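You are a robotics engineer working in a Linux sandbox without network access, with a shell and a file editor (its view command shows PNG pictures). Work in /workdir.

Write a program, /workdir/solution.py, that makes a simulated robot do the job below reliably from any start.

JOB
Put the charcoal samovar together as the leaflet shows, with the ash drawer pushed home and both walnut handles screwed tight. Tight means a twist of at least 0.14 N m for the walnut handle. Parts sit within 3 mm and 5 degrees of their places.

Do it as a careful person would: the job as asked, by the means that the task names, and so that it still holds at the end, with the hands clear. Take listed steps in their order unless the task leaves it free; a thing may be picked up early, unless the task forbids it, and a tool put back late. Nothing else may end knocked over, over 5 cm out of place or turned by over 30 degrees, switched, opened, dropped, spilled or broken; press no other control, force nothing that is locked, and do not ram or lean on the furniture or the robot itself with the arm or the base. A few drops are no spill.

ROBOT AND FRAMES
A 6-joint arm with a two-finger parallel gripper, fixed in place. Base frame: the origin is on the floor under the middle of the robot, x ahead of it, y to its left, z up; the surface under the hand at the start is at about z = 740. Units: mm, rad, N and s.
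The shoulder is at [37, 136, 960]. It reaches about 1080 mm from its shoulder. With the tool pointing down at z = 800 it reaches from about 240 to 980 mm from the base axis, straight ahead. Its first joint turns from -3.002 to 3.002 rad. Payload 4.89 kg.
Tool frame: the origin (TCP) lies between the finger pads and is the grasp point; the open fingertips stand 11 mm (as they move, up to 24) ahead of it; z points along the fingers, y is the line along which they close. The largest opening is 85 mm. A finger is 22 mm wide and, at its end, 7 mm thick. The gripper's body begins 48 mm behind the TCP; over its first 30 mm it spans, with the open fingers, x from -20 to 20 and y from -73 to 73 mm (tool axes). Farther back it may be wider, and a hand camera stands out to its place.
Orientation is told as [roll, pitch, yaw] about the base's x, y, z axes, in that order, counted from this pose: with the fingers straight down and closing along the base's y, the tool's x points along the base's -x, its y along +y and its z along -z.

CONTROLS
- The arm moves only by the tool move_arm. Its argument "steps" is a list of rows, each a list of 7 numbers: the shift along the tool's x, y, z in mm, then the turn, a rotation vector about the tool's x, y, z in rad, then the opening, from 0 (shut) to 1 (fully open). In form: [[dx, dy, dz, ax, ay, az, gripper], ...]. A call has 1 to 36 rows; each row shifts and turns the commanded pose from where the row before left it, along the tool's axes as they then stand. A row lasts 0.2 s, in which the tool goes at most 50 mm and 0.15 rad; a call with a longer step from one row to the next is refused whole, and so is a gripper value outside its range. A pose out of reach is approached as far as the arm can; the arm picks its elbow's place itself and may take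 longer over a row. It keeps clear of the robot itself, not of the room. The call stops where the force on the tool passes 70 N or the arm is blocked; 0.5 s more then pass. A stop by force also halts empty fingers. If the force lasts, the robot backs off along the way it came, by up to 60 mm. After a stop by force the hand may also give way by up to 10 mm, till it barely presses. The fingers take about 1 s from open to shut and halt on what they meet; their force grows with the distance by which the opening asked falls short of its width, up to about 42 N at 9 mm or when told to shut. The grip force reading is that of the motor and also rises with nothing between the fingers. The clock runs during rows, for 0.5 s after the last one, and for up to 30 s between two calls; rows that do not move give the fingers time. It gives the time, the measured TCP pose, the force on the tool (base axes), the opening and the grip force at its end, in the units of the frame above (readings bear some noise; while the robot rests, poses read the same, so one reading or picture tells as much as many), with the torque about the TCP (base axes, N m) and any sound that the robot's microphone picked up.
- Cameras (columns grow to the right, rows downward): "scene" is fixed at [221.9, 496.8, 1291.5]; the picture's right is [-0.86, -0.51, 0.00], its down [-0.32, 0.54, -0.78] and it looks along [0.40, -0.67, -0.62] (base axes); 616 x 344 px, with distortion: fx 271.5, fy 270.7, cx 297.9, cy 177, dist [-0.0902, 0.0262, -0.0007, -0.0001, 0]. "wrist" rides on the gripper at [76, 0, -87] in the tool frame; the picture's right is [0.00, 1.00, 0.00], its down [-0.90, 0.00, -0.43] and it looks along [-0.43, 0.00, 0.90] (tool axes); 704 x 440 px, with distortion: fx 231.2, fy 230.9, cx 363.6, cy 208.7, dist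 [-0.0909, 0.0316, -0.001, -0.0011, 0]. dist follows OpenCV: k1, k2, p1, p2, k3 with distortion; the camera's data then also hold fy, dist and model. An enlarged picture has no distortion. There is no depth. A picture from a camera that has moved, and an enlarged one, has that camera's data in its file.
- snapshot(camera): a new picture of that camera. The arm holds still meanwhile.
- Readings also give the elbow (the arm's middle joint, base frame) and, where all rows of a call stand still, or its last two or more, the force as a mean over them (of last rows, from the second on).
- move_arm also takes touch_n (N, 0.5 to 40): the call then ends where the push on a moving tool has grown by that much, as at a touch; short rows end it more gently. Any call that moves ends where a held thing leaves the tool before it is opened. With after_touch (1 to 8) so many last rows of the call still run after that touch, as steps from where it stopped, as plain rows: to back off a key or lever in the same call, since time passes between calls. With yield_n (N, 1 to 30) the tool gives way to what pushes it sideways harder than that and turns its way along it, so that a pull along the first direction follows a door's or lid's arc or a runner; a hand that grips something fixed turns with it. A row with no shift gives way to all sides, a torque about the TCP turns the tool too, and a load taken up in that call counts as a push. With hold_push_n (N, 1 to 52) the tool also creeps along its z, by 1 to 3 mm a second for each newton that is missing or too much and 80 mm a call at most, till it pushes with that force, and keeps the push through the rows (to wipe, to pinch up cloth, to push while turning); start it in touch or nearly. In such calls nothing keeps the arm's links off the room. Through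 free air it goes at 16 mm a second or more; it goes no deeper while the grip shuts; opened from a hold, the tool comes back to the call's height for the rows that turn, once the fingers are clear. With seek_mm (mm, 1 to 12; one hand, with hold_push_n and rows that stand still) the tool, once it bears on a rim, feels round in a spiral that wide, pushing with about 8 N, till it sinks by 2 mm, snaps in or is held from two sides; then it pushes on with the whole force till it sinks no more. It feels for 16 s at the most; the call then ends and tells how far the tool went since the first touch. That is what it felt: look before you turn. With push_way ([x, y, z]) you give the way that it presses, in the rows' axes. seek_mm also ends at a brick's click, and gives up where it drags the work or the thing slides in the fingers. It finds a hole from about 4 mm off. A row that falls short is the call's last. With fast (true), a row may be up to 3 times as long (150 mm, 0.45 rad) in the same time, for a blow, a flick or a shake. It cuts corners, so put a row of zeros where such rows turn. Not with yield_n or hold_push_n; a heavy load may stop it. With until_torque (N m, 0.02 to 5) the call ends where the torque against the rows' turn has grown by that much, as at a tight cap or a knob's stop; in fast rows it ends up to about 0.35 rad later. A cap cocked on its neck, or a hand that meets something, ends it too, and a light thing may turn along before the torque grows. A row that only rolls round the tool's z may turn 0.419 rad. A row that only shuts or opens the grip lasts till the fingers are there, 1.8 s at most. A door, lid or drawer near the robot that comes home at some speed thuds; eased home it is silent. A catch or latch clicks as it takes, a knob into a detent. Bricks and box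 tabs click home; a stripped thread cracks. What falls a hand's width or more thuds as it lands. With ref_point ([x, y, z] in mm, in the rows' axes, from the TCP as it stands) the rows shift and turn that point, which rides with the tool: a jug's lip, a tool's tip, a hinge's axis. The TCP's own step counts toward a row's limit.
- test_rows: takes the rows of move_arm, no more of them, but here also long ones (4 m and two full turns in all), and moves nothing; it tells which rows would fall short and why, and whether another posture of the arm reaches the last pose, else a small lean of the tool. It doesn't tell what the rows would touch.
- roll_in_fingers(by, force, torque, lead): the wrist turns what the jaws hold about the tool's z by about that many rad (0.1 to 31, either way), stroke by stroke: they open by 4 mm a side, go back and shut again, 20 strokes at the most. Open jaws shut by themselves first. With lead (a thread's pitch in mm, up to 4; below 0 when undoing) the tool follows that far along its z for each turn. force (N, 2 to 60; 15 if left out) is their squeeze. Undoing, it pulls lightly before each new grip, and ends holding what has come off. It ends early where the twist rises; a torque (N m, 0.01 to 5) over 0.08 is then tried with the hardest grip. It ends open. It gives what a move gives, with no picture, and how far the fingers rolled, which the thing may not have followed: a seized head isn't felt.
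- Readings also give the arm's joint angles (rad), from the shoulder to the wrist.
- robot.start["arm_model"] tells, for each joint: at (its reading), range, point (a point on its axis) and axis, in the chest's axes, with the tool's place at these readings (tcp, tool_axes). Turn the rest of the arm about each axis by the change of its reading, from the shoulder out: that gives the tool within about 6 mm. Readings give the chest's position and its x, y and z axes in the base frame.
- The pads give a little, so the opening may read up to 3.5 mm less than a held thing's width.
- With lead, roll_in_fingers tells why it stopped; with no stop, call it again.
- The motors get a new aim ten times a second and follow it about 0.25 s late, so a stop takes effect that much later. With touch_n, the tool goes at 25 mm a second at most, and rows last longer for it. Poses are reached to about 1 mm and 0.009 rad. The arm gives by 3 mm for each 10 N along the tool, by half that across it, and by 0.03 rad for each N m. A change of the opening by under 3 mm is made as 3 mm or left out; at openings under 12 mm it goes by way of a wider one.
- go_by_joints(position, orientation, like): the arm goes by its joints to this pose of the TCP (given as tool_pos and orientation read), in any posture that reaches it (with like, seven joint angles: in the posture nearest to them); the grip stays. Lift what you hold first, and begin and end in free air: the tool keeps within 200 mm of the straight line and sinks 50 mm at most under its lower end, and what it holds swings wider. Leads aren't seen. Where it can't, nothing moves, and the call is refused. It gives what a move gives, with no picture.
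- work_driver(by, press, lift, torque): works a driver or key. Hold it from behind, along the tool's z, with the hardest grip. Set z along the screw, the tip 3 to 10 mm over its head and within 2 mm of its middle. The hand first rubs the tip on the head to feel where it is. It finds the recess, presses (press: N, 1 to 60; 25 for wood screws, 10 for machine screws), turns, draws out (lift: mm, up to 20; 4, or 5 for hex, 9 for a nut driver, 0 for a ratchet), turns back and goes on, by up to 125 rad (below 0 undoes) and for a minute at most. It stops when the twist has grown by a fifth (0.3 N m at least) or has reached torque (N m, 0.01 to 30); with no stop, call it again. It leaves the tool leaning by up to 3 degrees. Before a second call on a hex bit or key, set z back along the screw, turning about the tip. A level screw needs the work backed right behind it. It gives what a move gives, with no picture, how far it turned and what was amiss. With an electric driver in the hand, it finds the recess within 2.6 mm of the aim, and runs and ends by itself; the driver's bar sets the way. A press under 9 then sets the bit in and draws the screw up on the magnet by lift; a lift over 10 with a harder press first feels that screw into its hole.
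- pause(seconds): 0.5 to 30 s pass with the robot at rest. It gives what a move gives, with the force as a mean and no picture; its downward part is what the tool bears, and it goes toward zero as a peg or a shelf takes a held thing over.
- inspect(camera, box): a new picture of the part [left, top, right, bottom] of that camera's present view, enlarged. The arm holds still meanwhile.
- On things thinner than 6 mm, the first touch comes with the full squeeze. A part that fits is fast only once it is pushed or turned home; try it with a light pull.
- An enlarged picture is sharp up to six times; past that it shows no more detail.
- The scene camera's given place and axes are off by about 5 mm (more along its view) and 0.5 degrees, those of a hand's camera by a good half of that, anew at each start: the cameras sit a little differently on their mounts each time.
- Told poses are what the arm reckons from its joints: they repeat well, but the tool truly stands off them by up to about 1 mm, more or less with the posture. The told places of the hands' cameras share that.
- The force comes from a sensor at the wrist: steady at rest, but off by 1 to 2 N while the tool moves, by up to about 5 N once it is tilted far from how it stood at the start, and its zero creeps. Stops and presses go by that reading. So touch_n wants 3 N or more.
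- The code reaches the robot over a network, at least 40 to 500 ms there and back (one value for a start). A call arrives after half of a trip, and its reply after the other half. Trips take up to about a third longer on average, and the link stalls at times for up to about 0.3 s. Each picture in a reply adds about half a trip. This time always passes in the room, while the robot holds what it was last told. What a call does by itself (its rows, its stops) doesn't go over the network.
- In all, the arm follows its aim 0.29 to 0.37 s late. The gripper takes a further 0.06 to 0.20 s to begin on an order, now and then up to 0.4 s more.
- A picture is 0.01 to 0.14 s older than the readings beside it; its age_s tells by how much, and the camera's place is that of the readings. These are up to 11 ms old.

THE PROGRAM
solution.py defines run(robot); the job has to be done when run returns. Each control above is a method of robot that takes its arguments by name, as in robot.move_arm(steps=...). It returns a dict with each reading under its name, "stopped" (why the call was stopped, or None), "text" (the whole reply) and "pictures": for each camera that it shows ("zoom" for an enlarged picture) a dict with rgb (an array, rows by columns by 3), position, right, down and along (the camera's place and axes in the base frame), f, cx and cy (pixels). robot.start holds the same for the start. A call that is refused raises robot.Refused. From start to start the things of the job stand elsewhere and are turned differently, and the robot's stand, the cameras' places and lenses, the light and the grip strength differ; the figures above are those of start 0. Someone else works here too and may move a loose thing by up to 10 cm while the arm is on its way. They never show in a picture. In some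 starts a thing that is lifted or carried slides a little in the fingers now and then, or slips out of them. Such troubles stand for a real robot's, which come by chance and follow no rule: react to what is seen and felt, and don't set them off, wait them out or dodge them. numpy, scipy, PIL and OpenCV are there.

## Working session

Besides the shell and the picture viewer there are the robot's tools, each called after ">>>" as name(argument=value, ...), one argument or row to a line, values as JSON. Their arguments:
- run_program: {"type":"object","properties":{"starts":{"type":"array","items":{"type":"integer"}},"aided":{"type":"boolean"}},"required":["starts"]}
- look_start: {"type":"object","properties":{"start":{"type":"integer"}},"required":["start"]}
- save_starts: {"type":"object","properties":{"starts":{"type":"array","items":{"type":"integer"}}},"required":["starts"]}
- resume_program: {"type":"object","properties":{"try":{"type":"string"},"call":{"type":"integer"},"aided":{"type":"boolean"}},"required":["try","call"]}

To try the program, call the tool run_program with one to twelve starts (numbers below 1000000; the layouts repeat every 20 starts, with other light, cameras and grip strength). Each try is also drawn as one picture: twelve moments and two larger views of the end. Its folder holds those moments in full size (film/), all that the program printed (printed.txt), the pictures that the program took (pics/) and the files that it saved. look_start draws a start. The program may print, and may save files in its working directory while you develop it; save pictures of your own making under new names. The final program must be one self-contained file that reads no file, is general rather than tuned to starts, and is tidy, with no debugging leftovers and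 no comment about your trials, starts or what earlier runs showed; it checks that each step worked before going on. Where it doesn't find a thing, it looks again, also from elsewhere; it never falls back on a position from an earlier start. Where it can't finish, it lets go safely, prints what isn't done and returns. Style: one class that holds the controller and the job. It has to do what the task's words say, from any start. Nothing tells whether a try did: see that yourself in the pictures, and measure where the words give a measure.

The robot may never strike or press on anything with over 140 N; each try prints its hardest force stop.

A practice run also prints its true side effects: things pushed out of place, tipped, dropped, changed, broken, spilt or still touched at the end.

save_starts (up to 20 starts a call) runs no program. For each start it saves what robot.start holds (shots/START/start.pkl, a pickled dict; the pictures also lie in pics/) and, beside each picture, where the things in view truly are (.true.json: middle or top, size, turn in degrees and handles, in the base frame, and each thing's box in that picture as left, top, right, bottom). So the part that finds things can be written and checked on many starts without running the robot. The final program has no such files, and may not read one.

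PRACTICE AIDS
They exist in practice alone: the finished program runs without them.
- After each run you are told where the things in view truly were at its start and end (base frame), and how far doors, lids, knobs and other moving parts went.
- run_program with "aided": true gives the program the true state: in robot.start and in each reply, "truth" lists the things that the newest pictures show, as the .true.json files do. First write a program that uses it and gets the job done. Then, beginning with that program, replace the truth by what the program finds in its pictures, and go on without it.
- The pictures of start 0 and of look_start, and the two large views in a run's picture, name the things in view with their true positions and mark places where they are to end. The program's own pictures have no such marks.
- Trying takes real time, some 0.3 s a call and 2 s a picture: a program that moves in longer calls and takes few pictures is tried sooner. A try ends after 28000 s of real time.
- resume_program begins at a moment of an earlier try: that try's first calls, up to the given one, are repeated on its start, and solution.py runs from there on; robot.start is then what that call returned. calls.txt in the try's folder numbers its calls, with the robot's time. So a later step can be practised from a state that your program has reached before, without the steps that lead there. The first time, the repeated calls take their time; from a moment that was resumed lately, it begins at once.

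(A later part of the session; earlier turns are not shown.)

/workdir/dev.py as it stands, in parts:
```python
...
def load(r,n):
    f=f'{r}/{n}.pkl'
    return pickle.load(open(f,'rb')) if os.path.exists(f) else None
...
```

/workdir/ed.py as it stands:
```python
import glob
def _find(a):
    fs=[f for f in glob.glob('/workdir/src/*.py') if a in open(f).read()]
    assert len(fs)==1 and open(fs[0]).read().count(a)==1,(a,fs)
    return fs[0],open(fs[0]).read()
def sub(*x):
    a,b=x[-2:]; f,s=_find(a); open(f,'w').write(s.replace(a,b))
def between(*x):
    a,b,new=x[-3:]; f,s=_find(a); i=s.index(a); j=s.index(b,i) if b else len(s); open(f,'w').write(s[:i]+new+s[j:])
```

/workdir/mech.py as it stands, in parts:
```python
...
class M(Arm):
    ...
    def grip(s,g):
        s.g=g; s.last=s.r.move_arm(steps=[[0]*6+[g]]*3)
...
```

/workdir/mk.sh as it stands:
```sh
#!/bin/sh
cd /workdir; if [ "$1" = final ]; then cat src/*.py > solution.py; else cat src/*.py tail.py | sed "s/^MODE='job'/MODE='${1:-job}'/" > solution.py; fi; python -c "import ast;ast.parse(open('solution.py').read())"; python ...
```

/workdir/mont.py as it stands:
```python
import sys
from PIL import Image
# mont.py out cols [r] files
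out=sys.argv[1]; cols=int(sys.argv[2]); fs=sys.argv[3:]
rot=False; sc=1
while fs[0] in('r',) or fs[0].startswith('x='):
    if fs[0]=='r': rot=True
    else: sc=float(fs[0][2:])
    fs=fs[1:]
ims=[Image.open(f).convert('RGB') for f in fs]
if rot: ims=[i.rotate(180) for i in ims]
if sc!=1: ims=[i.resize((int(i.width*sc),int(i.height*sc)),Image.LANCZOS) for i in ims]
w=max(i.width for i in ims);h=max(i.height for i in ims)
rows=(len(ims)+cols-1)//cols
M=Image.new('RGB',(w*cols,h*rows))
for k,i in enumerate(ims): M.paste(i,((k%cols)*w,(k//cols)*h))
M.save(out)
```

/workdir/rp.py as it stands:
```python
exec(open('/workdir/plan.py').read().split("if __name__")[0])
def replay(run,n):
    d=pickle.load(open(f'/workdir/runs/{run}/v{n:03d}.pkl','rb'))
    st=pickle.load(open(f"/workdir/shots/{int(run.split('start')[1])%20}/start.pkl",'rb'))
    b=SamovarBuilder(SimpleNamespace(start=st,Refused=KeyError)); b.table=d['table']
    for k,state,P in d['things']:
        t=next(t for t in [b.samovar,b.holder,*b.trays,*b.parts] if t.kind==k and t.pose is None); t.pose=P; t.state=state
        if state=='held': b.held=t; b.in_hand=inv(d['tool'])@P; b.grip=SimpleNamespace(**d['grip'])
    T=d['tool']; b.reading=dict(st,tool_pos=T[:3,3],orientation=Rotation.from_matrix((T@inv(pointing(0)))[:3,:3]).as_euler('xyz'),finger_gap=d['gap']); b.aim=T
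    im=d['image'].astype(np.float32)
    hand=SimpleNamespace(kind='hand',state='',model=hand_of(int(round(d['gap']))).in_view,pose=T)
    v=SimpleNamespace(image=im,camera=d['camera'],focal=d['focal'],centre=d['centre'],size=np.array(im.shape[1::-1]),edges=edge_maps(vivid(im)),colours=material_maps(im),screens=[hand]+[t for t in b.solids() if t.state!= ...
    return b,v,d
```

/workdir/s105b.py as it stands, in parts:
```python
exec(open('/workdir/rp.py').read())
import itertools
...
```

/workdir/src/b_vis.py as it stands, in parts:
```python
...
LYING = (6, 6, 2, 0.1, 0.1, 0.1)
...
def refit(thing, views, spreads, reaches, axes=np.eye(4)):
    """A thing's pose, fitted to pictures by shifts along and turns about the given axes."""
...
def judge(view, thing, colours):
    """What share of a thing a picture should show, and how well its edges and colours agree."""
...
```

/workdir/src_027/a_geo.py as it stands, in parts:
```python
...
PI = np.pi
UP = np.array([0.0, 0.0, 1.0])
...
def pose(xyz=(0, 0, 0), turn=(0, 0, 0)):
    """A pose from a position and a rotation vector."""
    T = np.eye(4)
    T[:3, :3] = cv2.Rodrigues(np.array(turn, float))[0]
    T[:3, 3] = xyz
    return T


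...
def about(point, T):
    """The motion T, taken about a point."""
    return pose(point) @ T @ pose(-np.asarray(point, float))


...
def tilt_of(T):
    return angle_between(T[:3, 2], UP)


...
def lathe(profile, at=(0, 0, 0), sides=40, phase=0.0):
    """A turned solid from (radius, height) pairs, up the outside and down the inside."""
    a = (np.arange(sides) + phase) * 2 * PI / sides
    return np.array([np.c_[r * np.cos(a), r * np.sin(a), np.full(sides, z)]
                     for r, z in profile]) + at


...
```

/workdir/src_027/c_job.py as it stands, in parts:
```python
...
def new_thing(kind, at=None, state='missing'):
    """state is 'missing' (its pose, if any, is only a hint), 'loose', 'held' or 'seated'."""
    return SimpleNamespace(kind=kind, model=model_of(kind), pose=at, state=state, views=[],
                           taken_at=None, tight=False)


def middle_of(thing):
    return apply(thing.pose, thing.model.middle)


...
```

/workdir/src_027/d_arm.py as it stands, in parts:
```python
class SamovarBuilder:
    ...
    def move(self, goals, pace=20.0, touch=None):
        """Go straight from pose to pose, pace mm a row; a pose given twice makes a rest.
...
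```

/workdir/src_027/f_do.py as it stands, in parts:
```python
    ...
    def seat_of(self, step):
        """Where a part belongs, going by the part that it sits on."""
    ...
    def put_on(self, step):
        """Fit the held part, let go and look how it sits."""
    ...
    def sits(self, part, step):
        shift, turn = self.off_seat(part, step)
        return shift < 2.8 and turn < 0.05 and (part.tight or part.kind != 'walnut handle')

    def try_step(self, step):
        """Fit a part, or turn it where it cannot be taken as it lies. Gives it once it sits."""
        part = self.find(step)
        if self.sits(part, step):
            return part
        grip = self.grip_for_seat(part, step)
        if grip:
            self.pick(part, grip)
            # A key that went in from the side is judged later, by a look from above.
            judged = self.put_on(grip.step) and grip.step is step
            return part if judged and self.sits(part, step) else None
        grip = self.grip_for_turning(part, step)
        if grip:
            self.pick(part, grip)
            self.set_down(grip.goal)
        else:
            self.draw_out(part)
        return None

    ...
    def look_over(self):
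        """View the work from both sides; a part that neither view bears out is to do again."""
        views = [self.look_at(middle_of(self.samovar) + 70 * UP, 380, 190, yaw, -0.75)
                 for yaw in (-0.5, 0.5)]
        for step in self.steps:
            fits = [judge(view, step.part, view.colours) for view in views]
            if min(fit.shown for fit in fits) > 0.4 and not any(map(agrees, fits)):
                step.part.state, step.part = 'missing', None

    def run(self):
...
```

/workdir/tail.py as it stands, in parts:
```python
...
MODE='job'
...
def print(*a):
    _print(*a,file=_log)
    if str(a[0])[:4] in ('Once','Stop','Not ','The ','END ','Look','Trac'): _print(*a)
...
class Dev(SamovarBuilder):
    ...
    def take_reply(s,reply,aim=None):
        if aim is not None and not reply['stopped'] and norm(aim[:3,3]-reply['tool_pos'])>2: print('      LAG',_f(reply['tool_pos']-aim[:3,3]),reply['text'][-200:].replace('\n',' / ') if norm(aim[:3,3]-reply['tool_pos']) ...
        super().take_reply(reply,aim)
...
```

```bash
cd /workdir; python - <<'E'
from ed import *
sub('''            # A key that went in from the side is judged later, by a look from above.
            judged = self.put_on(grip.step) and grip.step is step
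            return part if judged and self.sits(part, step) else None
''','''            seen = self.put_on(grip.step)
            if grip.step is not step:
                return None  # A key that went in from the side is judged by a look from above.
            if not (seen and self.sits(part, step)):
                raise RuntimeError(f'the {part.kind} is not seen to sit right')
            return part
''')
sub('''                step.part.state, step.part = 'missing', None
''','''                print(f'Once more: the {step.kind} is not seen in its place.')
                step.part.state, step.part = 'missing', None
''')
E
for r in runs/027_*; do echo $r $(wc -l < $r/calls.txt) $(ls $r/pics/*zoom.png | wc -l) $(tail -1 $r/calls.txt); done
python - <<'E'
import json,glob,os
for r in (102,103,106,107):
  print(r)
  for f in sorted(glob.glob(f'runs/027_start{r}/pics/*_zoom.json'))[10:]:
    j=json.load(open(f)); print(os.path.basename(f)[:3],*[round(x) for x in j['position']],end=' | ')
  print()
E
```

```text
runs/027_start100 241 60 241 898.3 s inspect
runs/027_start101 244 59 244 906.7 s inspect
runs/027_start102 260 62 260 1042.2 s inspect
runs/027_start103 262 67 262 962.0 s inspect
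runs/027_start104 638 159 638 1964.5 s inspect
runs/027_start105 345 103 345 1457.3 s inspect
runs/027_start106 242 59 242 933.5 s inspect
runs/027_start107 240 60 240 942.3 s inspect
102
037 448 -359 996 | 041 570 -545 860 | 051 649 -266 828 | 058 679 -232 867 | 062 441 306 998 | 066 432 268 865 | 074 509 -70 1066 | 076 555 -183 1065 | 080 508 -26 835 | 088 596 -71 821 | 095 568 -71 846 | 097 529 -445 1012 | 101 553 -447 920 | 108 655 -69 977 | 110 650 -70 970 | 117 640 -71 984 | 120 528 -280 1007 | 123 574 -280 925 | 130 789 -124 1010 | 141 769 -201 1042 | 144 498 -385 998 | 148 619 -448 920 | 153 491 -374 810 | 159 497 -374 1006 | 162 536 -462 1006 | 165 544 -376 924 | 173 789 91 1011 | 184 767 36 1041 | 187 609 -434 1052 | 190 654 -434 1014 | 196 767 -72 1063 | 203 766 -71 1071 | 206 569 269 1004 | 209 616 270 924 | 215 767 -72 1082 | 217 766 -72 1079 | 224 766 -73 1065 | 227 606 -284 1002 | 230 652 -285 918 | 236 766 -71 1073 | 249 766 -69 1098 | 252 455 168 1018 | 255 501 168 956 | 262 766 -71 1143 | 270 766 -72 1164 | 273 587 136 999 | 276 633 137 921 | 283 766 -70 1162 | 285 767 -71 1159 | 297 767 -71 1193 | 299 535 75 1116 | 301 534 -214 1116 | 
103
034 397 -411 997 | 038 518 -598 862 | 048 598 -317 830 | 050 598 -317 826 | 057 630 -282 868 | 061 398 268 999 | 065 377 223 843 | 074 545 -122 824 | 076 544 -121 821 | 083 515 -120 851 | 085 477 -496 1012 | 089 500 -498 920 | 096 605 -121 977 | 103 594 -121 988 | 105 478 -331 1008 | 109 524 -332 926 | 111 439 -331 1077 | 113 488 -446 1078 | 117 442 -323 925 | 124 741 -175 1012 | 126 740 -176 1008 | 137 743 -170 1040 | 140 443 -388 999 | 144 536 -226 812 | 149 588 -386 917 | 155 444 -387 1009 | 158 479 -476 1007 | 161 489 -389 925 | 167 739 -67 1012 | 170 742 -65 1008 | 182 791 64 1042 | 186 558 -487 1053 | 189 604 -488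 1015 | 195 716 -120 1065 | 201 717 -120 1073 | 205 524 226 1005 | 208 572 226 928 | 214 716 -122 1083 | 216 717 -121 1080 | 227 718 -119 1067 | 230 561 -398 1002 | 233 608 -400 918 | 239 716 -121 1075 | 241 717 -121 1072 | 252 716 -122 1100 | 255 403 130 1020 | 258 451 136 958 | 264 716 -120 1145 | 266 717 -120 1143 | 275 716 -119 1167 | 278 535 91 1000 | 281 580 90 923 | 287 718 -121 1163 | 289 718 -122 1161 | 296 721 -120 1195 | 298 485 24 1117 | 300 485 -266 1119 | 
106
033 284 -353 997 | 037 401 -540 860 | 047 497 -264 828 | 054 531 -231 870 | 058 287 300 999 | 062 278 261 866 | 071 451 -69 840 | 079 428 -70 872 | 081 362 -440 1012 | 085 384 -440 922 | 092 505 -69 975 | 099 493 -70 988 | 101 366 -276 1007 | 105 412 -276 925 | 111 637 -231 1010 | 123 680 -101 1042 | 126 369 -378 999 | 130 479 -509 879 | 136 360 -384 897 | 143 318 -386 1005 | 145 355 -472 1007 | 149 365 -384 925 | 156 638 93 1010 | 167 617 25 1040 | 169 442 -433 1052 | 172 488 -434 1016 | 178 616 -69 1064 | 185 614 -70 1072 | 188 417 266 1006 | 191 463 267 925 | 197 615 -69 1082 | 204 617 -70 1066 | 207 444 -282 1002 | 210 490 -284 918 | 216 412 -277 1074 | 218 460 -391 1073 | 222 499 -245 917 | 228 616 -70 1074 | 236 614 -71 1099 | 239 304 162 1019 | 243 350 160 958 | 248 615 -70 1143 | 256 615 -69 1166 | 259 436 133 1000 | 262 483 134 922 | 269 616 -70 1161 | 275 616 -70 1194 | 277 384 76 1117 | 279 384 -213 1117 | 
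107
035 348 -410 997 | 039 471 -595 861 | 049 550 -312 828 | 056 584 -282 872 | 059 359 259 998 | 063 336 217 843 | 072 496 -119 823 | 074 500 -120 822 | 081 470 -120 851 | 084 428 -494 1012 | 087 452 -494 920 | 094 560 -120 976 | 101 549 -120 991 | 104 427 -330 1007 | 107 474 -330 926 | 114 691 -173 1010 | 125 692 -169 1039 | 128 412 -440 998 | 132 533 -272 813 | 138 556 -363 918 | 145 414 -365 1007 | 147 449 -455 1005 | 150 459 -366 925 | 157 690 42 1013 | 168 667 -22 1041 | 170 508 -485 1053 | 173 555 -483 1015 | 179 669 -120 1064 | 186 668 -120 1072 | 189 484 210 1006 | 192 531 209 926 | 198 668 -119 1082 | 207 667 -120 1066 | 210 519 -395 1001 | 213 565 -397 919 | 215 482 -395 1073 | 217 531 -510 1073 | 221 519 -434 918 | 227 669 -118 1074 | 235 667 -118 1100 | 238 359 120 1019 | 241 407 126 956 | 247 669 -119 1143 | 255 668 -121 1165 | 258 488 76 999 | 261 535 75 922 | 268 667 -118 1162 | 274 669 -121 1188 | 276 436 26 1116 | 278 436 -264 1116 | 
```

```bash
cd /workdir; cat >> tail.py <<'E'
if MODE.startswith('lid'):
    _line=Dev.line_up
    def _l(s,step):
        if step.kind=='teapot lid' and not getattr(s.held,'dropped',False):
            s.held.dropped=True; g=np.random.default_rng(int(abs(s.mount_error[2,3])*1e4)); a=g.uniform(0,2*PI); r=g.choice([1.0,3.0,5.0,8.0])
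            s.move([pose((r*np.cos(a),r*np.sin(a),0))@s.aim],pace=4); print('Once DROP lid',r)
            s.take_reply(dict(s.robot.move_arm(steps=[[0]*6+[0.45]]*2),stopped='the held thing left the tool'))
        return _line(s,step)
    Dev.line_up=_l
E
./mk.sh lid
```

```text
(no output)
```

>>> run_program(
  starts=[104,105,103,102],
  aided=true,
)

```text
start 104: the program ran to its end; ended at 983 s after 247 calls; force stops 0; side effects: none; picture: runs/028_start104/film.png
truly, at the start (base frame, mm): ash drawer middle [570.0, -409.0, 756.0], turned -90.0 degrees; drip bowl middle [564.0, 259.0, 758.0], turned -87.0 degrees; fire pipe middle [730.0, -485.0, 811.0], turned -90.0 degrees; tank lid middle [695.0, 229.0, 765.0], turned -87.0 degrees; pierced crown middle [728.0, -335.0, 761.0], turned -90.0 degrees; enamel teapot middle [585.0, 123.0, 778.0], turned -87.0 degrees; enamel teapot lid middle [718.0, 97.0, 759.0], turned -87.0 degrees; tap key middle [650.0, -495.0, 772.0], turned -90.0 degrees; walnut handle middle [650.0, -330.0, 766.0], turned 90.0 degrees; walnut handle middle [705.0, -434.0, 757.0], turned 24.0 degrees; slate fittings tray middle [650.0, -410.0, 752.0], turned -90.0 degrees
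truly, at the end (base frame, mm): ash drawer middle [814.0, -150.0, 764.0], turned -135.0 degrees; drip bowl middle [717.0, -119.0, 766.0], turned 138.0 degrees; tank lid middle [843.0, -120.0, 905.0], turned -86.0 degrees; pierced crown middle [843.0, -120.0, 943.0], turned -92.0 degrees; enamel teapot middle [842.0, -120.0, 987.0], turned -90.0 degrees; enamel teapot lid middle [845.0, -119.0, 1033.0], turned -84.0 degrees; tap key middle [747.0, -119.0, 843.0], turned -90.0 degrees; walnut handle middle [843.0, -228.0, 880.0], turned 144.0 degrees; walnut handle middle [843.0, -12.0, 880.0], turned -49.0 degrees; charcoal samovar middle [801.0, -120.0, 815.0], turned -90.0 degrees; slate fittings tray middle [650.0, -410.0, 752.0], turned -90.0 degrees
Once DROP lid 5.0
Once more: the teapot lid slipped.
The samovar is put together.
END clock 982.6 cpu 90.019707732 MB 264

start 105: the program ran to its end; ended at 1027 s after 253 calls; force stops 0; side effects: none; picture: runs/028_start105/film.png
truly, at the start (base frame, mm): ash drawer middle [420.0, -359.0, 756.0], turned -90.0 degrees; drip bowl middle [397.0, 296.0, 758.0], turned -83.0 degrees; fire pipe middle [580.0, -435.0, 811.0], turned -90.0 degrees; tank lid middle [530.0, 274.0, 765.0], turned -83.0 degrees; pierced crown middle [581.0, -343.0, 761.0], turned -144.0 degrees; enamel teapot middle [426.0, 161.0, 778.0], turned -83.0 degrees; enamel teapot lid middle [561.0, 144.0, 759.0], turned -83.0 degrees; tap key middle [500.0, -445.0, 772.0], turned -90.0 degrees; walnut handle middle [500.0, -280.0, 766.0], turned 90.0 degrees; walnut handle middle [491.0, -351.0, 757.0], turned -69.0 degrees; charcoal samovar middle [651.0, -70.0, 815.0], turned -90.0 degrees; slate fittings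 tray middle [500.0, -360.0, 752.0], turned -90.0 degrees
truly, at the end (base frame, mm): ash drawer middle [664.0, -100.0, 764.0], turned -135.0 degrees; drip bowl middle [566.0, -70.0, 766.0], turned -110.0 degrees; tank lid middle [693.0, -69.0, 905.0], turned -82.0 degrees; pierced crown middle [693.0, -70.0, 943.0], turned -141.0 degrees; enamel teapot middle [693.0, -70.0, 987.0], turned -90.0 degrees; enamel teapot lid middle [693.0, -70.0, 1030.0], turned -81.0 degrees; tap key middle [597.0, -70.0, 843.0], turned -90.0 degrees; walnut handle middle [694.0, -177.0, 880.0], turned -82.0 degrees; walnut handle middle [693.0, 39.0, 880.0], turned 152.0 degrees; charcoal samovar middle [651.0, -69.0, 815.0], turned -90.0 degrees; slate fittings tray middle [500.0, -360.0, 752.0], turned -90.0 degrees
Once DROP lid 1.0
Once more: the teapot lid slipped.
The samovar is put together.
END clock 1026.0 cpu 92.522530548 MB 271

start 103: the program ran to its end; ended at 965 s after 254 calls; force stops 0; side effects: none; picture: runs/028_start103/film.png
truly, at the start (base frame, mm): ash drawer middle [520.0, -409.0, 756.0], turned -90.0 degrees; drip bowl middle [521.0, 270.0, 758.0], turned -93.0 degrees; fire pipe middle [680.0, -485.0, 811.0], turned -90.0 degrees; tank lid middle [648.0, 226.0, 765.0], turned -93.0 degrees; pierced crown middle [684.0, -397.0, 761.0], turned -178.0 degrees; enamel teapot middle [526.0, 132.0, 778.0], turned -93.0 degrees; enamel teapot lid middle [656.0, 92.0, 759.0], turned -93.0 degrees; tap key middle [600.0, -495.0, 772.0], turned -90.0 degrees; walnut handle middle [600.0, -330.0, 766.0], turned 90.0 degrees; walnut handle middle [568.0, -385.0, 757.0], turned -77.0 degrees; slate samovar tray middle [601.0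, 180.0, 747.0], turned -93.0 degrees; charcoal samovar middle [751.0, -120.0, 815.0], turned -90.0 degrees
truly, at the end (base frame, mm): ash drawer middle [764.0, -150.0, 764.0], turned -135.0 degrees; drip bowl middle [666.0, -120.0, 766.0], turned -109.0 degrees; tank lid middle [793.0, -120.0, 905.0], turned -94.0 degrees; pierced crown middle [792.0, -120.0, 943.0], turned -178.0 degrees; enamel teapot middle [793.0, -121.0, 987.0], turned -90.0 degrees; enamel teapot lid middle [794.0, -120.0, 1030.0], turned -97.0 degrees; tap key middle [697.0, -120.0, 843.0], turned -90.0 degrees; walnut handle middle [793.0, -228.0, 880.0], turned 139.0 degrees; walnut handle middle [793.0, -12.0, 880.0], turned -151.0 degrees; charcoal samovar middle [751.0, -120.0, 815.0], turned -90.0 degrees; slate fittings tray middle [600.0, -410.0, 752.0], turned -90.0 degrees
Once DROP lid 1.0
Once more: the teapot lid slipped.
The samovar is put together.
END clock 964.7 cpu 85.374709309 MB 280

start 102: the program ran to its end; ended at 1073 s after 276 calls; force stops 0; side effects: none; picture: runs/028_start102/film.png
truly, at the start (base frame, mm): ash drawer middle [570.0, -359.0, 756.0], turned -90.0 degrees; drip bowl middle [565.0, 305.0, 758.0], turned -90.0 degrees; fire pipe middle [730.0, -435.0, 811.0], turned -90.0 degrees; tank lid middle [694.0, 268.0, 765.0], turned -90.0 degrees; pierced crown middle [728.0, -285.0, 761.0], turned -90.0 degrees; enamel teapot middle [578.0, 168.0, 778.0], turned -90.0 degrees; enamel teapot lid middle [710.0, 135.0, 759.0], turned -90.0 degrees; tap key middle [650.0, -445.0, 772.0], turned -90.0 degrees; walnut handle middle [650.0, -280.0, 766.0], turned 90.0 degrees; walnut handle middle [618.0, -385.0, 757.0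], turned 94.0 degrees; slate fittings tray middle [650.0, -360.0, 752.0], turned -90.0 degrees
truly, at the end (base frame, mm): ash drawer middle [814.0, -100.0, 764.0], turned -135.0 degrees; drip bowl middle [716.0, -70.0, 766.0], turned -107.0 degrees; tank lid middle [843.0, -70.0, 905.0], turned -90.0 degrees; pierced crown middle [842.0, -70.0, 943.0], turned -88.0 degrees; enamel teapot middle [842.0, -71.0, 987.0], turned -90.0 degrees; enamel teapot lid middle [843.0, -70.0, 1030.0], turned -49.0 degrees; tap key middle [747.0, -70.0, 843.0], turned -91.0 degrees; walnut handle middle [843.0, -178.0, 880.0], turned 134.0 degrees; walnut handle middle [843.0, 38.0, 880.0], turned 17.0 degrees; charcoal samovar middle [801.0, -70.0, 815.0], turned -90.0 degrees; slate fittings tray middle [650.0, -360.0, 752.0], turned -90.0 degrees
Once DROP lid 5.0
Once more: the teapot lid slipped.
The samovar is put together.
END clock 1072.7 cpu 85.420573666 MB 280
```

```bash
cd /workdir; for s in 104 102 105; do echo == $s; sed -n '/DROP lid/,$p' runs/028_start$s/log.txt | grep -v "move_arm" | sed 's/|.*\(ot lid:[^|]*\).*/| \1/' | cut -c1-200; done; ls runs/028_start104/o*.jpg | tail -10
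```

```text
== 104
Once DROP lid 5.0
Once more: the teapot lid slipped.
   #229 picture 56 f=437
      cpu 0.2 | amovar:l s0.29 e0.79 c1.00 d[-0.1, 0.1, 1.7] t0/0 | tray:l s0.30 e0.89 c0.86 d[-0.4, -0.7, 0.9] t0/0 | tray:l s0.26 e0.88 c0.70 d[-0.1, -0.6, -4.2] t0/0 | drawer:s s0.24 e0.72 c0.52 d[
   #231 picture 57 f=442
      cpu 1.3 | amovar:l s0.32 e0.76 c0.96 d[-0.1, 0.1, 1.7] t0/0 | tray:l s0.56 e0.91 c0.87 d[3.6, 588.3, -4.1] t0/0 | drawer:s s0.25 e0.81 c0.79 d[-1.1, -1.0, 0.2] t1/0 | p bowl:s s0.85 e0.79 c0.95 
   #233 picture 58 f=439
      cpu 0.3 | amovar:l s0.34 e0.79 c0.96 d[-0.1, 0.1, 1.7] t0/0 | tray:l s0.59 e0.87 c0.67 d[-4.1, -589.6, 0.8] t0/0 | drawer:s s0.17 e0.65 c0.17 d[-1.1, -1.0, 0.2] t1/0 | p bowl:s s0.92 e0.80 c0.96
   #235 picture 59 f=434
      cpu 0.3 | amovar:l s0.24 e0.80 c1.00 d[-0.1, 0.1, 1.7] t0/0 | tray:l s0.31 e0.84 c0.85  | tray:l s0.25 e0.87 c0.78  | drawer:s s0.24 e0.71 c0.43 d[-1.1, -1.0, 0.2] t1/0 | p bowl:s s0.86 e0.85 c0
   #238 picture 60 f=386
      cpu 3.3 | amovar:l s0.44 e0.75 c0.97 d[-0.1, 0.1, 1.7] t0/0 | tray:l s0.38 e0.94 c0.87 d[-0.4, -0.7, 0.9] t0/0 | tray:l s0.15 e0.90 c0.89 d[-0.1, -0.6, -4.2] t0/0 | drawer:s s0.46 e0.72 c0.76 d[
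   #240 picture 61 f=483
      cpu 0.2 | ot lid:l s1.00 e0.66 c0.36 d[-2.2, -1.0, -2.4] t1/15
   #242 picture 62 f=482
SEATED True teapot lid off [-0.5, -0.4, 0.4] [-0.011 -0.034  0.   ]
      cpu 0.6 | ot lid:s s1.00 e0.65 c0.44 d[-2.5, -1.3, -2.0] t2/15
   #245 picture 63 f=382
      cpu 0.2 | ot lid:s s0.89 e0.54 c0.45 d[-2.5, -1.3, -2.0] t2/15
   #247 picture 64 f=377
The samovar is put together.
      cpu 0.3 | ot lid:s s0.87 e0.64 c0.28 d[-2.5, -1.3, -2.0] t2/15
END clock 982.6 cpu 90.019707732 MB 264
== 102
Once DROP lid 5.0
Once more: the teapot lid slipped.
   #237 picture 57 f=440
      cpu 0.2 | amovar:l s0.29 e0.80 c1.00 d[-0.6, 0.6, 1.4] t0/0 | tray:l s0.29 e0.91 c0.78 d[-1.2, 0.1, 0.1] t0/0 | tray:l s0.26 e0.88 c0.77 d[0.6, 0.2, -4.7] t0/0 | drawer:s s0.25 e0.58 c0.63 d[0.6
   #239 picture 58 f=439
      cpu 0.3 | amovar:l s0.33 e0.76 c0.87 d[-0.6, 0.6, 1.4] t0/0 | tray:l s0.56 e0.88 c0.82 d[-1.2, 580.1, -4.9] t0/0 | drawer:s s0.23 e0.80 c0.80 d[0.6, 1.2, -0.1] t1/0 | p bowl:s s0.91 e0.77 c0.93 
   #241 picture 59 f=443
      cpu 0.3 | amovar:l s0.34 e0.75 c0.96 d[-0.6, 0.6, 1.4] t0/0 | tray:l s0.57 e0.85 c0.76 d[0.6, -579.8, 0.3] t0/0 | drawer:s s0.15 e0.60 c0.24 d[0.6, 1.2, -0.1] t1/0 | p bowl:s s0.93 e0.68 c0.97 d
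   #243 picture 60 f=435
      cpu 0.3 | amovar:l s0.24 e0.80 c1.00 d[-0.6, 0.6, 1.4] t0/0 | tray:l s0.31 e0.88 c0.79  | tray:l s0.27 e0.86 c0.82  | drawer:s s0.21 e0.66 c0.59 d[0.6, 1.2, -0.1] t1/0 | p bowl:s s0.84 e0.81 c1.
   #246 picture 61 f=388
      cpu 1.2 | amovar:l s0.46 e0.78 c0.92 d[-0.6, 0.6, 1.4] t0/0 | tray:l s0.41 e0.90 c0.80 d[-1.2, 0.1, 0.1] t0/0 | tray:l s0.17 e0.89 c0.89 d[0.6, 0.2, -4.7] t0/0 | drawer:s s0.44 e0.68 c0.80 d[0.6
   #248 picture 62 f=483
      cpu 0.2 | ot lid:l s1.00 e0.69 c0.54 d[-2.4, 1.6, -2.7] t2/16
   #250 picture 63 f=482
SEATED False teapot lid off [4.2, -3.2, 4.5] [-0.128 -0.2   -0.   ]
PICK teapot lid [847.2, -73.4, 1019.8] tilt 0.23 cost 0.24 open 38 [-0.54 -0.13 -0.2 ] -> [0. 0. 0.]
      cpu 0.7 | ot lid:l s1.00 e0.82 c0.52 d[-0.8, 0.5, 1.4] t13/16
   #253 picture 64 f=863
      cpu 0.2 | ot lid:l s1.00 e0.79 c0.59 d[-0.7, 0.5, 1.0] t16/16
   #260 picture 65 f=525
      in hand shift [-0.4, -0.5, 0.8] turn [-0.004 -0.009  0.   ]
      samovar True [0.0, 0.0, 0.0] 0.0
      cpu 0.2 | ot lid:h s0.74 e0.73 c0.68 d[0.9, 0.5, -0.3] t0/1
      push_home True off seat [0.3, -0.8, -0.5]
   #272 picture 66 f=507
      samovar True [0.0, 0.0, 0.0] 0.0
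SEATED True teapot lid off [0.2, 0.3, -0.4] [-0.007 -0.001 -0.   ]
      cpu 0.3 | ot lid:s s1.00 e0.82 c0.45 d[0.1, 0.1, -0.1] t0/0
   #274 picture 67 f=379
      cpu 0.2 | ot lid:s s0.88 e0.63 c0.64 d[0.1, 0.1, -0.1] t0/0
   #276 picture 68 f=380
The samovar is put together.
      cpu 0.3 | ot lid:s s0.88 e0.52 c0.21 d[0.1, 0.1, -0.1] t0/0
END clock 1072.7 cpu 85.420573666 MB 280
== 105
Once DROP lid 1.0
Once more: the teapot lid slipped.
   #235 picture 57 f=438
      cpu 0.2 | amovar:l s0.28 e0.82 c1.00 d[-0.4, 0.6, 1.2] t0/0 | tray:l s0.30 e0.83 c0.87 d[-1.2, 0.9, 0.4] t0/0 | tray:l s0.28 e0.88 c0.85 d[0.2, 1.2, -4.7] t0/0 | drawer:s s0.23 e0.62 c0.61 d[0.5
   #237 picture 58 f=437
      cpu 0.9 | amovar:l s0.32 e0.81 c0.97 d[-0.4, 0.6, 1.2] t0/0 | tray:l s0.58 e0.91 c0.88 d[-9.2, 581.9, -4.6] t0/0 | drawer:s s0.24 e0.76 c0.78 d[0.5, 2.4, -0.2] t1/0 | p bowl:s s0.92 e0.80 c0.96 
   #239 picture 59 f=438
      cpu 0.3 | amovar:l s0.36 e0.77 c1.00 d[-0.4, 0.6, 1.2] t0/0 | holder:l s0.11 e0.56 c0.97  | tray:l s0.62 e0.88 c0.83 d[8.2, -579.8, 0.3] t0/0 | drawer:s s0.17 e0.64 c0.23 d[0.5, 2.4, -0.2] t1/0 
   #241 picture 60 f=432
      cpu 0.3 | amovar:l s0.17 e0.82 c1.00 d[-0.4, 0.6, 1.2] t0/0 | tray:l s0.38 e0.89 c0.85  | tray:l s0.40 e0.90 c0.88  | p bowl:s s0.67 e0.80 c0.95 d[0.8, 0.9, -1.3] t0/0 | ap key:s s1.00 e0.60 c0.
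   #244 picture 61 f=387
      cpu 2.5 | amovar:l s0.49 e0.77 c0.95 d[-0.4, 0.6, 1.2] t0/0 | tray:l s0.44 e0.90 c0.83 d[-1.2, 0.9, 0.4] t0/0 | tray:l s0.20 e0.93 c0.87 d[0.2, 1.2, -4.7] t0/0 | drawer:s s0.47 e0.60 c0.77 d[0.5
   #246 picture 62 f=483
      cpu 0.2 | ot lid:l s1.00 e0.73 c0.34 d[0.5, 1.2, -0.2] t0/0
   #248 picture 63 f=483
SEATED True teapot lid off [0.7, -0.3, -1.1] [-0.    -0.011  0.   ]
      cpu 0.5 | ot lid:s s1.00 e0.71 c0.33 d[0.6, 1.1, -0.9] t1/0
   #251 picture 64 f=380
      cpu 0.2 | ot lid:s s0.89 e0.61 c0.51 d[0.6, 1.1, -0.9] t1/0
   #253 picture 65 f=381
The samovar is put together.
      cpu 0.3 | ot lid:s s0.87 e0.53 c0.26 d[0.6, 1.1, -0.9] t1/0
END clock 1026.0 cpu 92.522530548 MB 271
runs/028_start104/o055.jpg
runs/028_start104/o056.jpg
runs/028_start104/o057.jpg
runs/028_start104/o058.jpg
runs/028_start104/o059.jpg
runs/028_start104/o060.jpg
runs/028_start104/o061.jpg
runs/028_start104/o062.jpg
runs/028_start104/o063.jpg
runs/028_start104/o064.jpg
```

```bash
cd /workdir; P=runs/028_start104; python mont.py /tmp/m.png 2 $P/o061.jpg $P/o062.jpg $P/o063.jpg $P/o064.jpg
```

```text
(no output)
```

View /tmp/m.png

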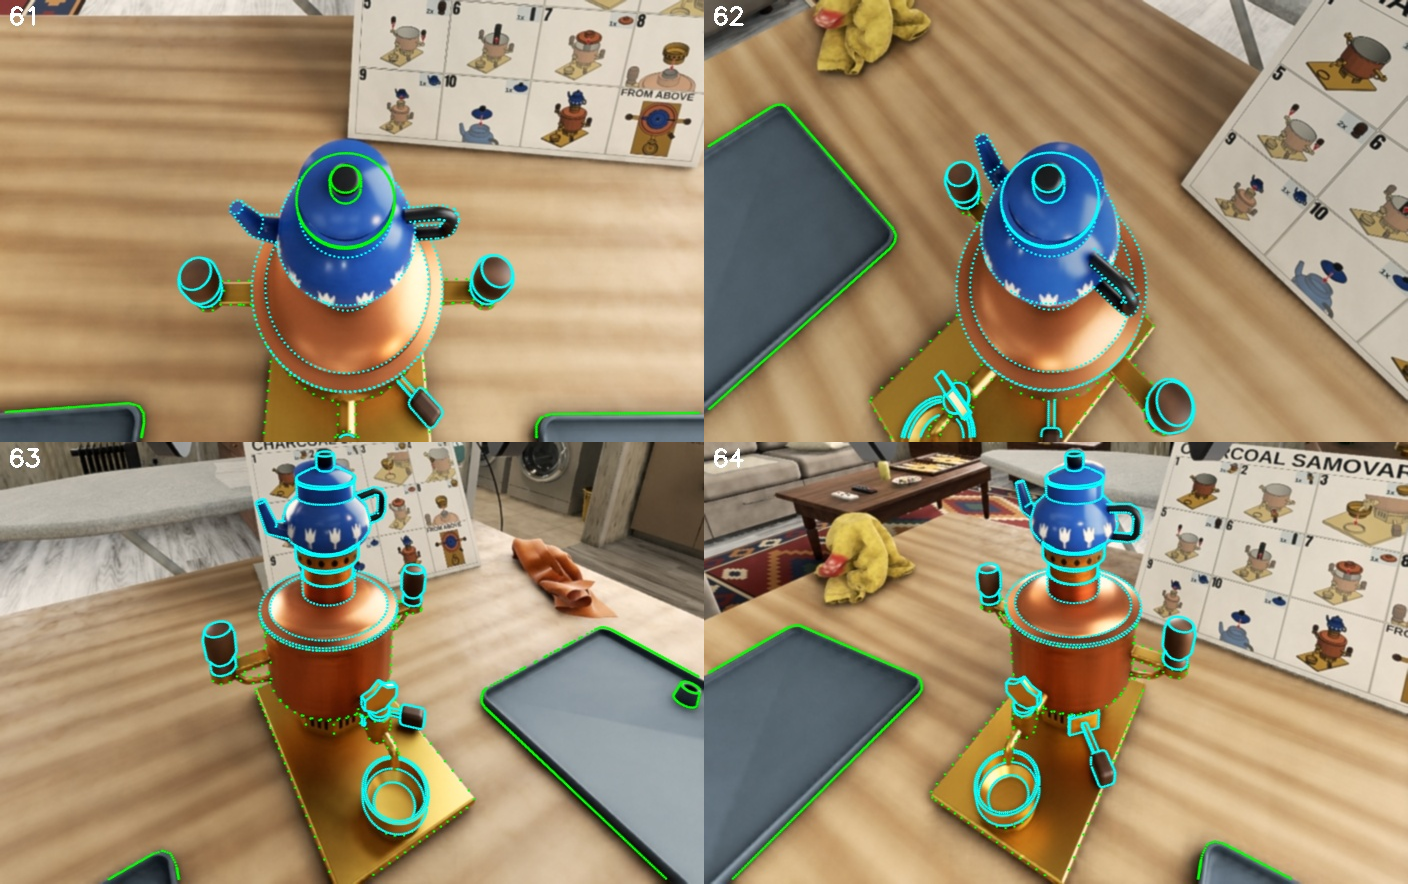

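```bash
cd /workdir; cat > s104d.py <<'E'
exec(open('/workdir/rp.py').read())
def go(run,ns):
    vs=[]
    for n in ns:
        b,v,d=replay(run,n); v.screens=[t for t in v.screens if t.kind!='teapot lid']; vs.append(v)
    step=b.steps[9]; seat=b.seat_of(step); tr=[t for t in d['truth'] if 'teapot lid' in t['name']]
    print(run,ns,'truth',tr and (tr[0]['centre'],tr[0]['tilt']))
    for tilt in [np.zeros(3)]+list(lathe([(0.25,0)],sides=6)[0]):
        t=new_thing('teapot lid',seat@pose(3*UP*(norm(tilt)>0))@about(np.array([0,0,28.]),pose(turn=tilt)))
        t.pose=refit(t,vs,LYING,(4,2,1.2,1))
        print('  ',tilt.round(2),middle_of(t).round(1),'tilt %.0f'%np.degrees(tilt_of(t.pose)),[round(float(judge(v,t,v.colours).edges),2) for v in vs])
go('028_start104',[61]); go('028_start104',[61,62]); go('028_start102',[62]); go('028_start102',[62,63]); go('028_start105',[62]); go('028_start105',[62,63]); go('028_start102',[66])
E
python s104d.py
```

```text
028_start104 [61] truth ([845.0, -119.0, 1033.0], 15)
   [0. 0. 0.] [ 842.8 -120.  1030.6] tilt 1 [0.66]
   [0.25 0.   0.  ] [ 845.  -120.3 1033.8] tilt 10 [0.58]
   [0.13 0.22 0.  ] [ 841.4 -119.5 1033.1] tilt 13 [0.57]
   [-0.12  0.22  0.  ] [ 840.3 -121.3 1033.9] tilt 14 [0.56]
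   [-0.25  0.    0.  ] [ 845.1 -119.  1034.1] tilt 12 [0.64]
   [-0.13 -0.22  0.  ] [ 844.2 -119.2 1035. ] tilt 15 [0.82]
   [ 0.13 -0.22  0.  ] [ 845.2 -120.6 1033.6] tilt 14 [0.82]
028_start104 [61, 62] truth ([845.0, -119.0, 1033.0], 15)
   [0. 0. 0.] [ 842.6 -120.1 1031. ] tilt 1 [0.66, 0.63]
   [0.25 0.   0.  ] [ 843.6 -119.9 1036.6] tilt 11 [0.53, 0.51]
   [0.13 0.22 0.  ] [ 840.3 -119.2 1033.8] tilt 14 [0.57, 0.48]
   [-0.12  0.22  0.  ] [ 841.5 -121.2 1032.1] tilt 13 [0.57, 0.6]
   [-0.25  0.    0.  ] [ 845.  -120.  1032.5] tilt 10 [0.68, 0.74]
   [-0.13 -0.22  0.  ] [ 845.3 -119.9 1033.5] tilt 15 [0.85, 0.83]
   [ 0.13 -0.22  0.  ] [ 845.2 -120.4 1033.5] tilt 14 [0.83, 0.84]
028_start102 [62] truth ([845.0, -72.0, 1033.0], 16)
   [0. 0. 0.] [ 842.6  -70.5 1030.3] tilt 1 [0.69]
   [0.25 0.   0.  ] [ 841.6  -70.6 1033.1] tilt 10 [0.6]
   [0.13 0.22 0.  ] [ 841.4  -70.  1033.6] tilt 9 [0.61]
   [-0.12  0.22  0.  ] [ 841.1  -70.7 1032.9] tilt 13 [0.65]
   [-0.25  0.    0.  ] [ 843.9  -70.9 1035.8] tilt 13 [0.75]
   [-0.13 -0.22  0.  ] [ 845.3  -71.8 1033. ] tilt 16 [0.8]
   [ 0.13 -0.22  0.  ] [ 843.6  -72.1 1033.8] tilt 14 [0.71]
028_start102 [62, 63] truth ([845.0, -72.0, 1033.0], 16)
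   [0. 0. 0.] [ 842.5  -70.4 1030.6] tilt 3 [0.7, 0.65]
   [0.25 0.   0.  ] [ 842.1  -70.8 1031.8] tilt 10 [0.59, 0.52]
   [0.13 0.22 0.  ] [ 841.3  -69.9 1033.3] tilt 11 [0.62, 0.51]
   [-0.12  0.22  0.  ] [ 842.2  -70.6 1031.4] tilt 10 [0.67, 0.66]
   [-0.25  0.    0.  ] [ 844.4  -71.3 1034.1] tilt 12 [0.78, 0.8]
   [-0.13 -0.22  0.  ] [ 844.3  -71.6 1034.8] tilt 15 [0.8, 0.82]
   [ 0.13 -0.22  0.  ] [ 844.1  -71.9 1033.4] tilt 14 [0.71, 0.74]
028_start105 [62] truth ([693.0, -70.0, 1030.0], 0)
   [0. 0. 0.] [ 693.6  -68.8 1029.8] tilt 0 [0.73]
   [0.25 0.   0.  ] [ 692.2  -69.  1033.3] tilt 12 [0.56]
   [0.13 0.22 0.  ] [ 687.6  -68.4 1033.7] tilt 16 [0.49]
   [-0.12  0.22  0.  ] [ 690.9  -69.9 1033.4] tilt 13 [0.61]
   [-0.25  0.    0.  ] [ 692.3  -68.2 1032.8] tilt 11 [0.58]
   [-0.13 -0.22  0.  ] [ 692.   -68.4 1032.8] tilt 11 [0.61]
   [ 0.13 -0.22  0.  ] [ 692.2  -69.1 1032.7] tilt 9 [0.68]
028_start105 [62, 63] truth ([693.0, -70.0, 1030.0], 0)
   [0. 0. 0.] [ 693.7  -68.9 1029.1] tilt 0 [0.74, 0.72]
   [0.25 0.   0.  ] [ 692.4  -68.8 1033.1] tilt 10 [0.6, 0.51]
   [0.13 0.22 0.  ] [ 689.1  -68.8 1032. ] tilt 15 [0.49, 0.49]
   [-0.12  0.22  0.  ] [ 693.1  -69.5 1030.7] tilt 9 [0.62, 0.6]
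   [-0.25  0.    0.  ] [ 693.6  -68.7 1030.1] tilt 3 [0.73, 0.71]
   [-0.13 -0.22  0.  ] [ 692.6  -68.7 1030.7] tilt 8 [0.7, 0.62]
   [ 0.13 -0.22  0.  ] [ 692.9  -69.2 1030.8] tilt 7 [0.74, 0.7]
028_start102 [66] truth ([843.0, -70.0, 1030.0], 0)
   [0. 0. 0.] [ 843.1  -69.9 1029.8] tilt 0 [0.81]
   [0.25 0.   0.  ] [ 842.8  -70.7 1031. ] tilt 4 [0.75]
   [0.13 0.22 0.  ] [ 842.4  -70.2 1033.3] tilt 5 [0.76]
   [-0.12  0.22  0.  ] [ 837.8  -71.5 1033.8] tilt 15 [0.52]
   [-0.25  0.    0.  ] [ 842.1  -69.6 1033.2] tilt 8 [0.61]
   [-0.13 -0.22  0.  ] [ 841.4  -70.3 1033.4] tilt 11 [0.62]
   [ 0.13 -0.22  0.  ] [ 842.4  -69.3 1031.1] tilt 10 [0.58]
```

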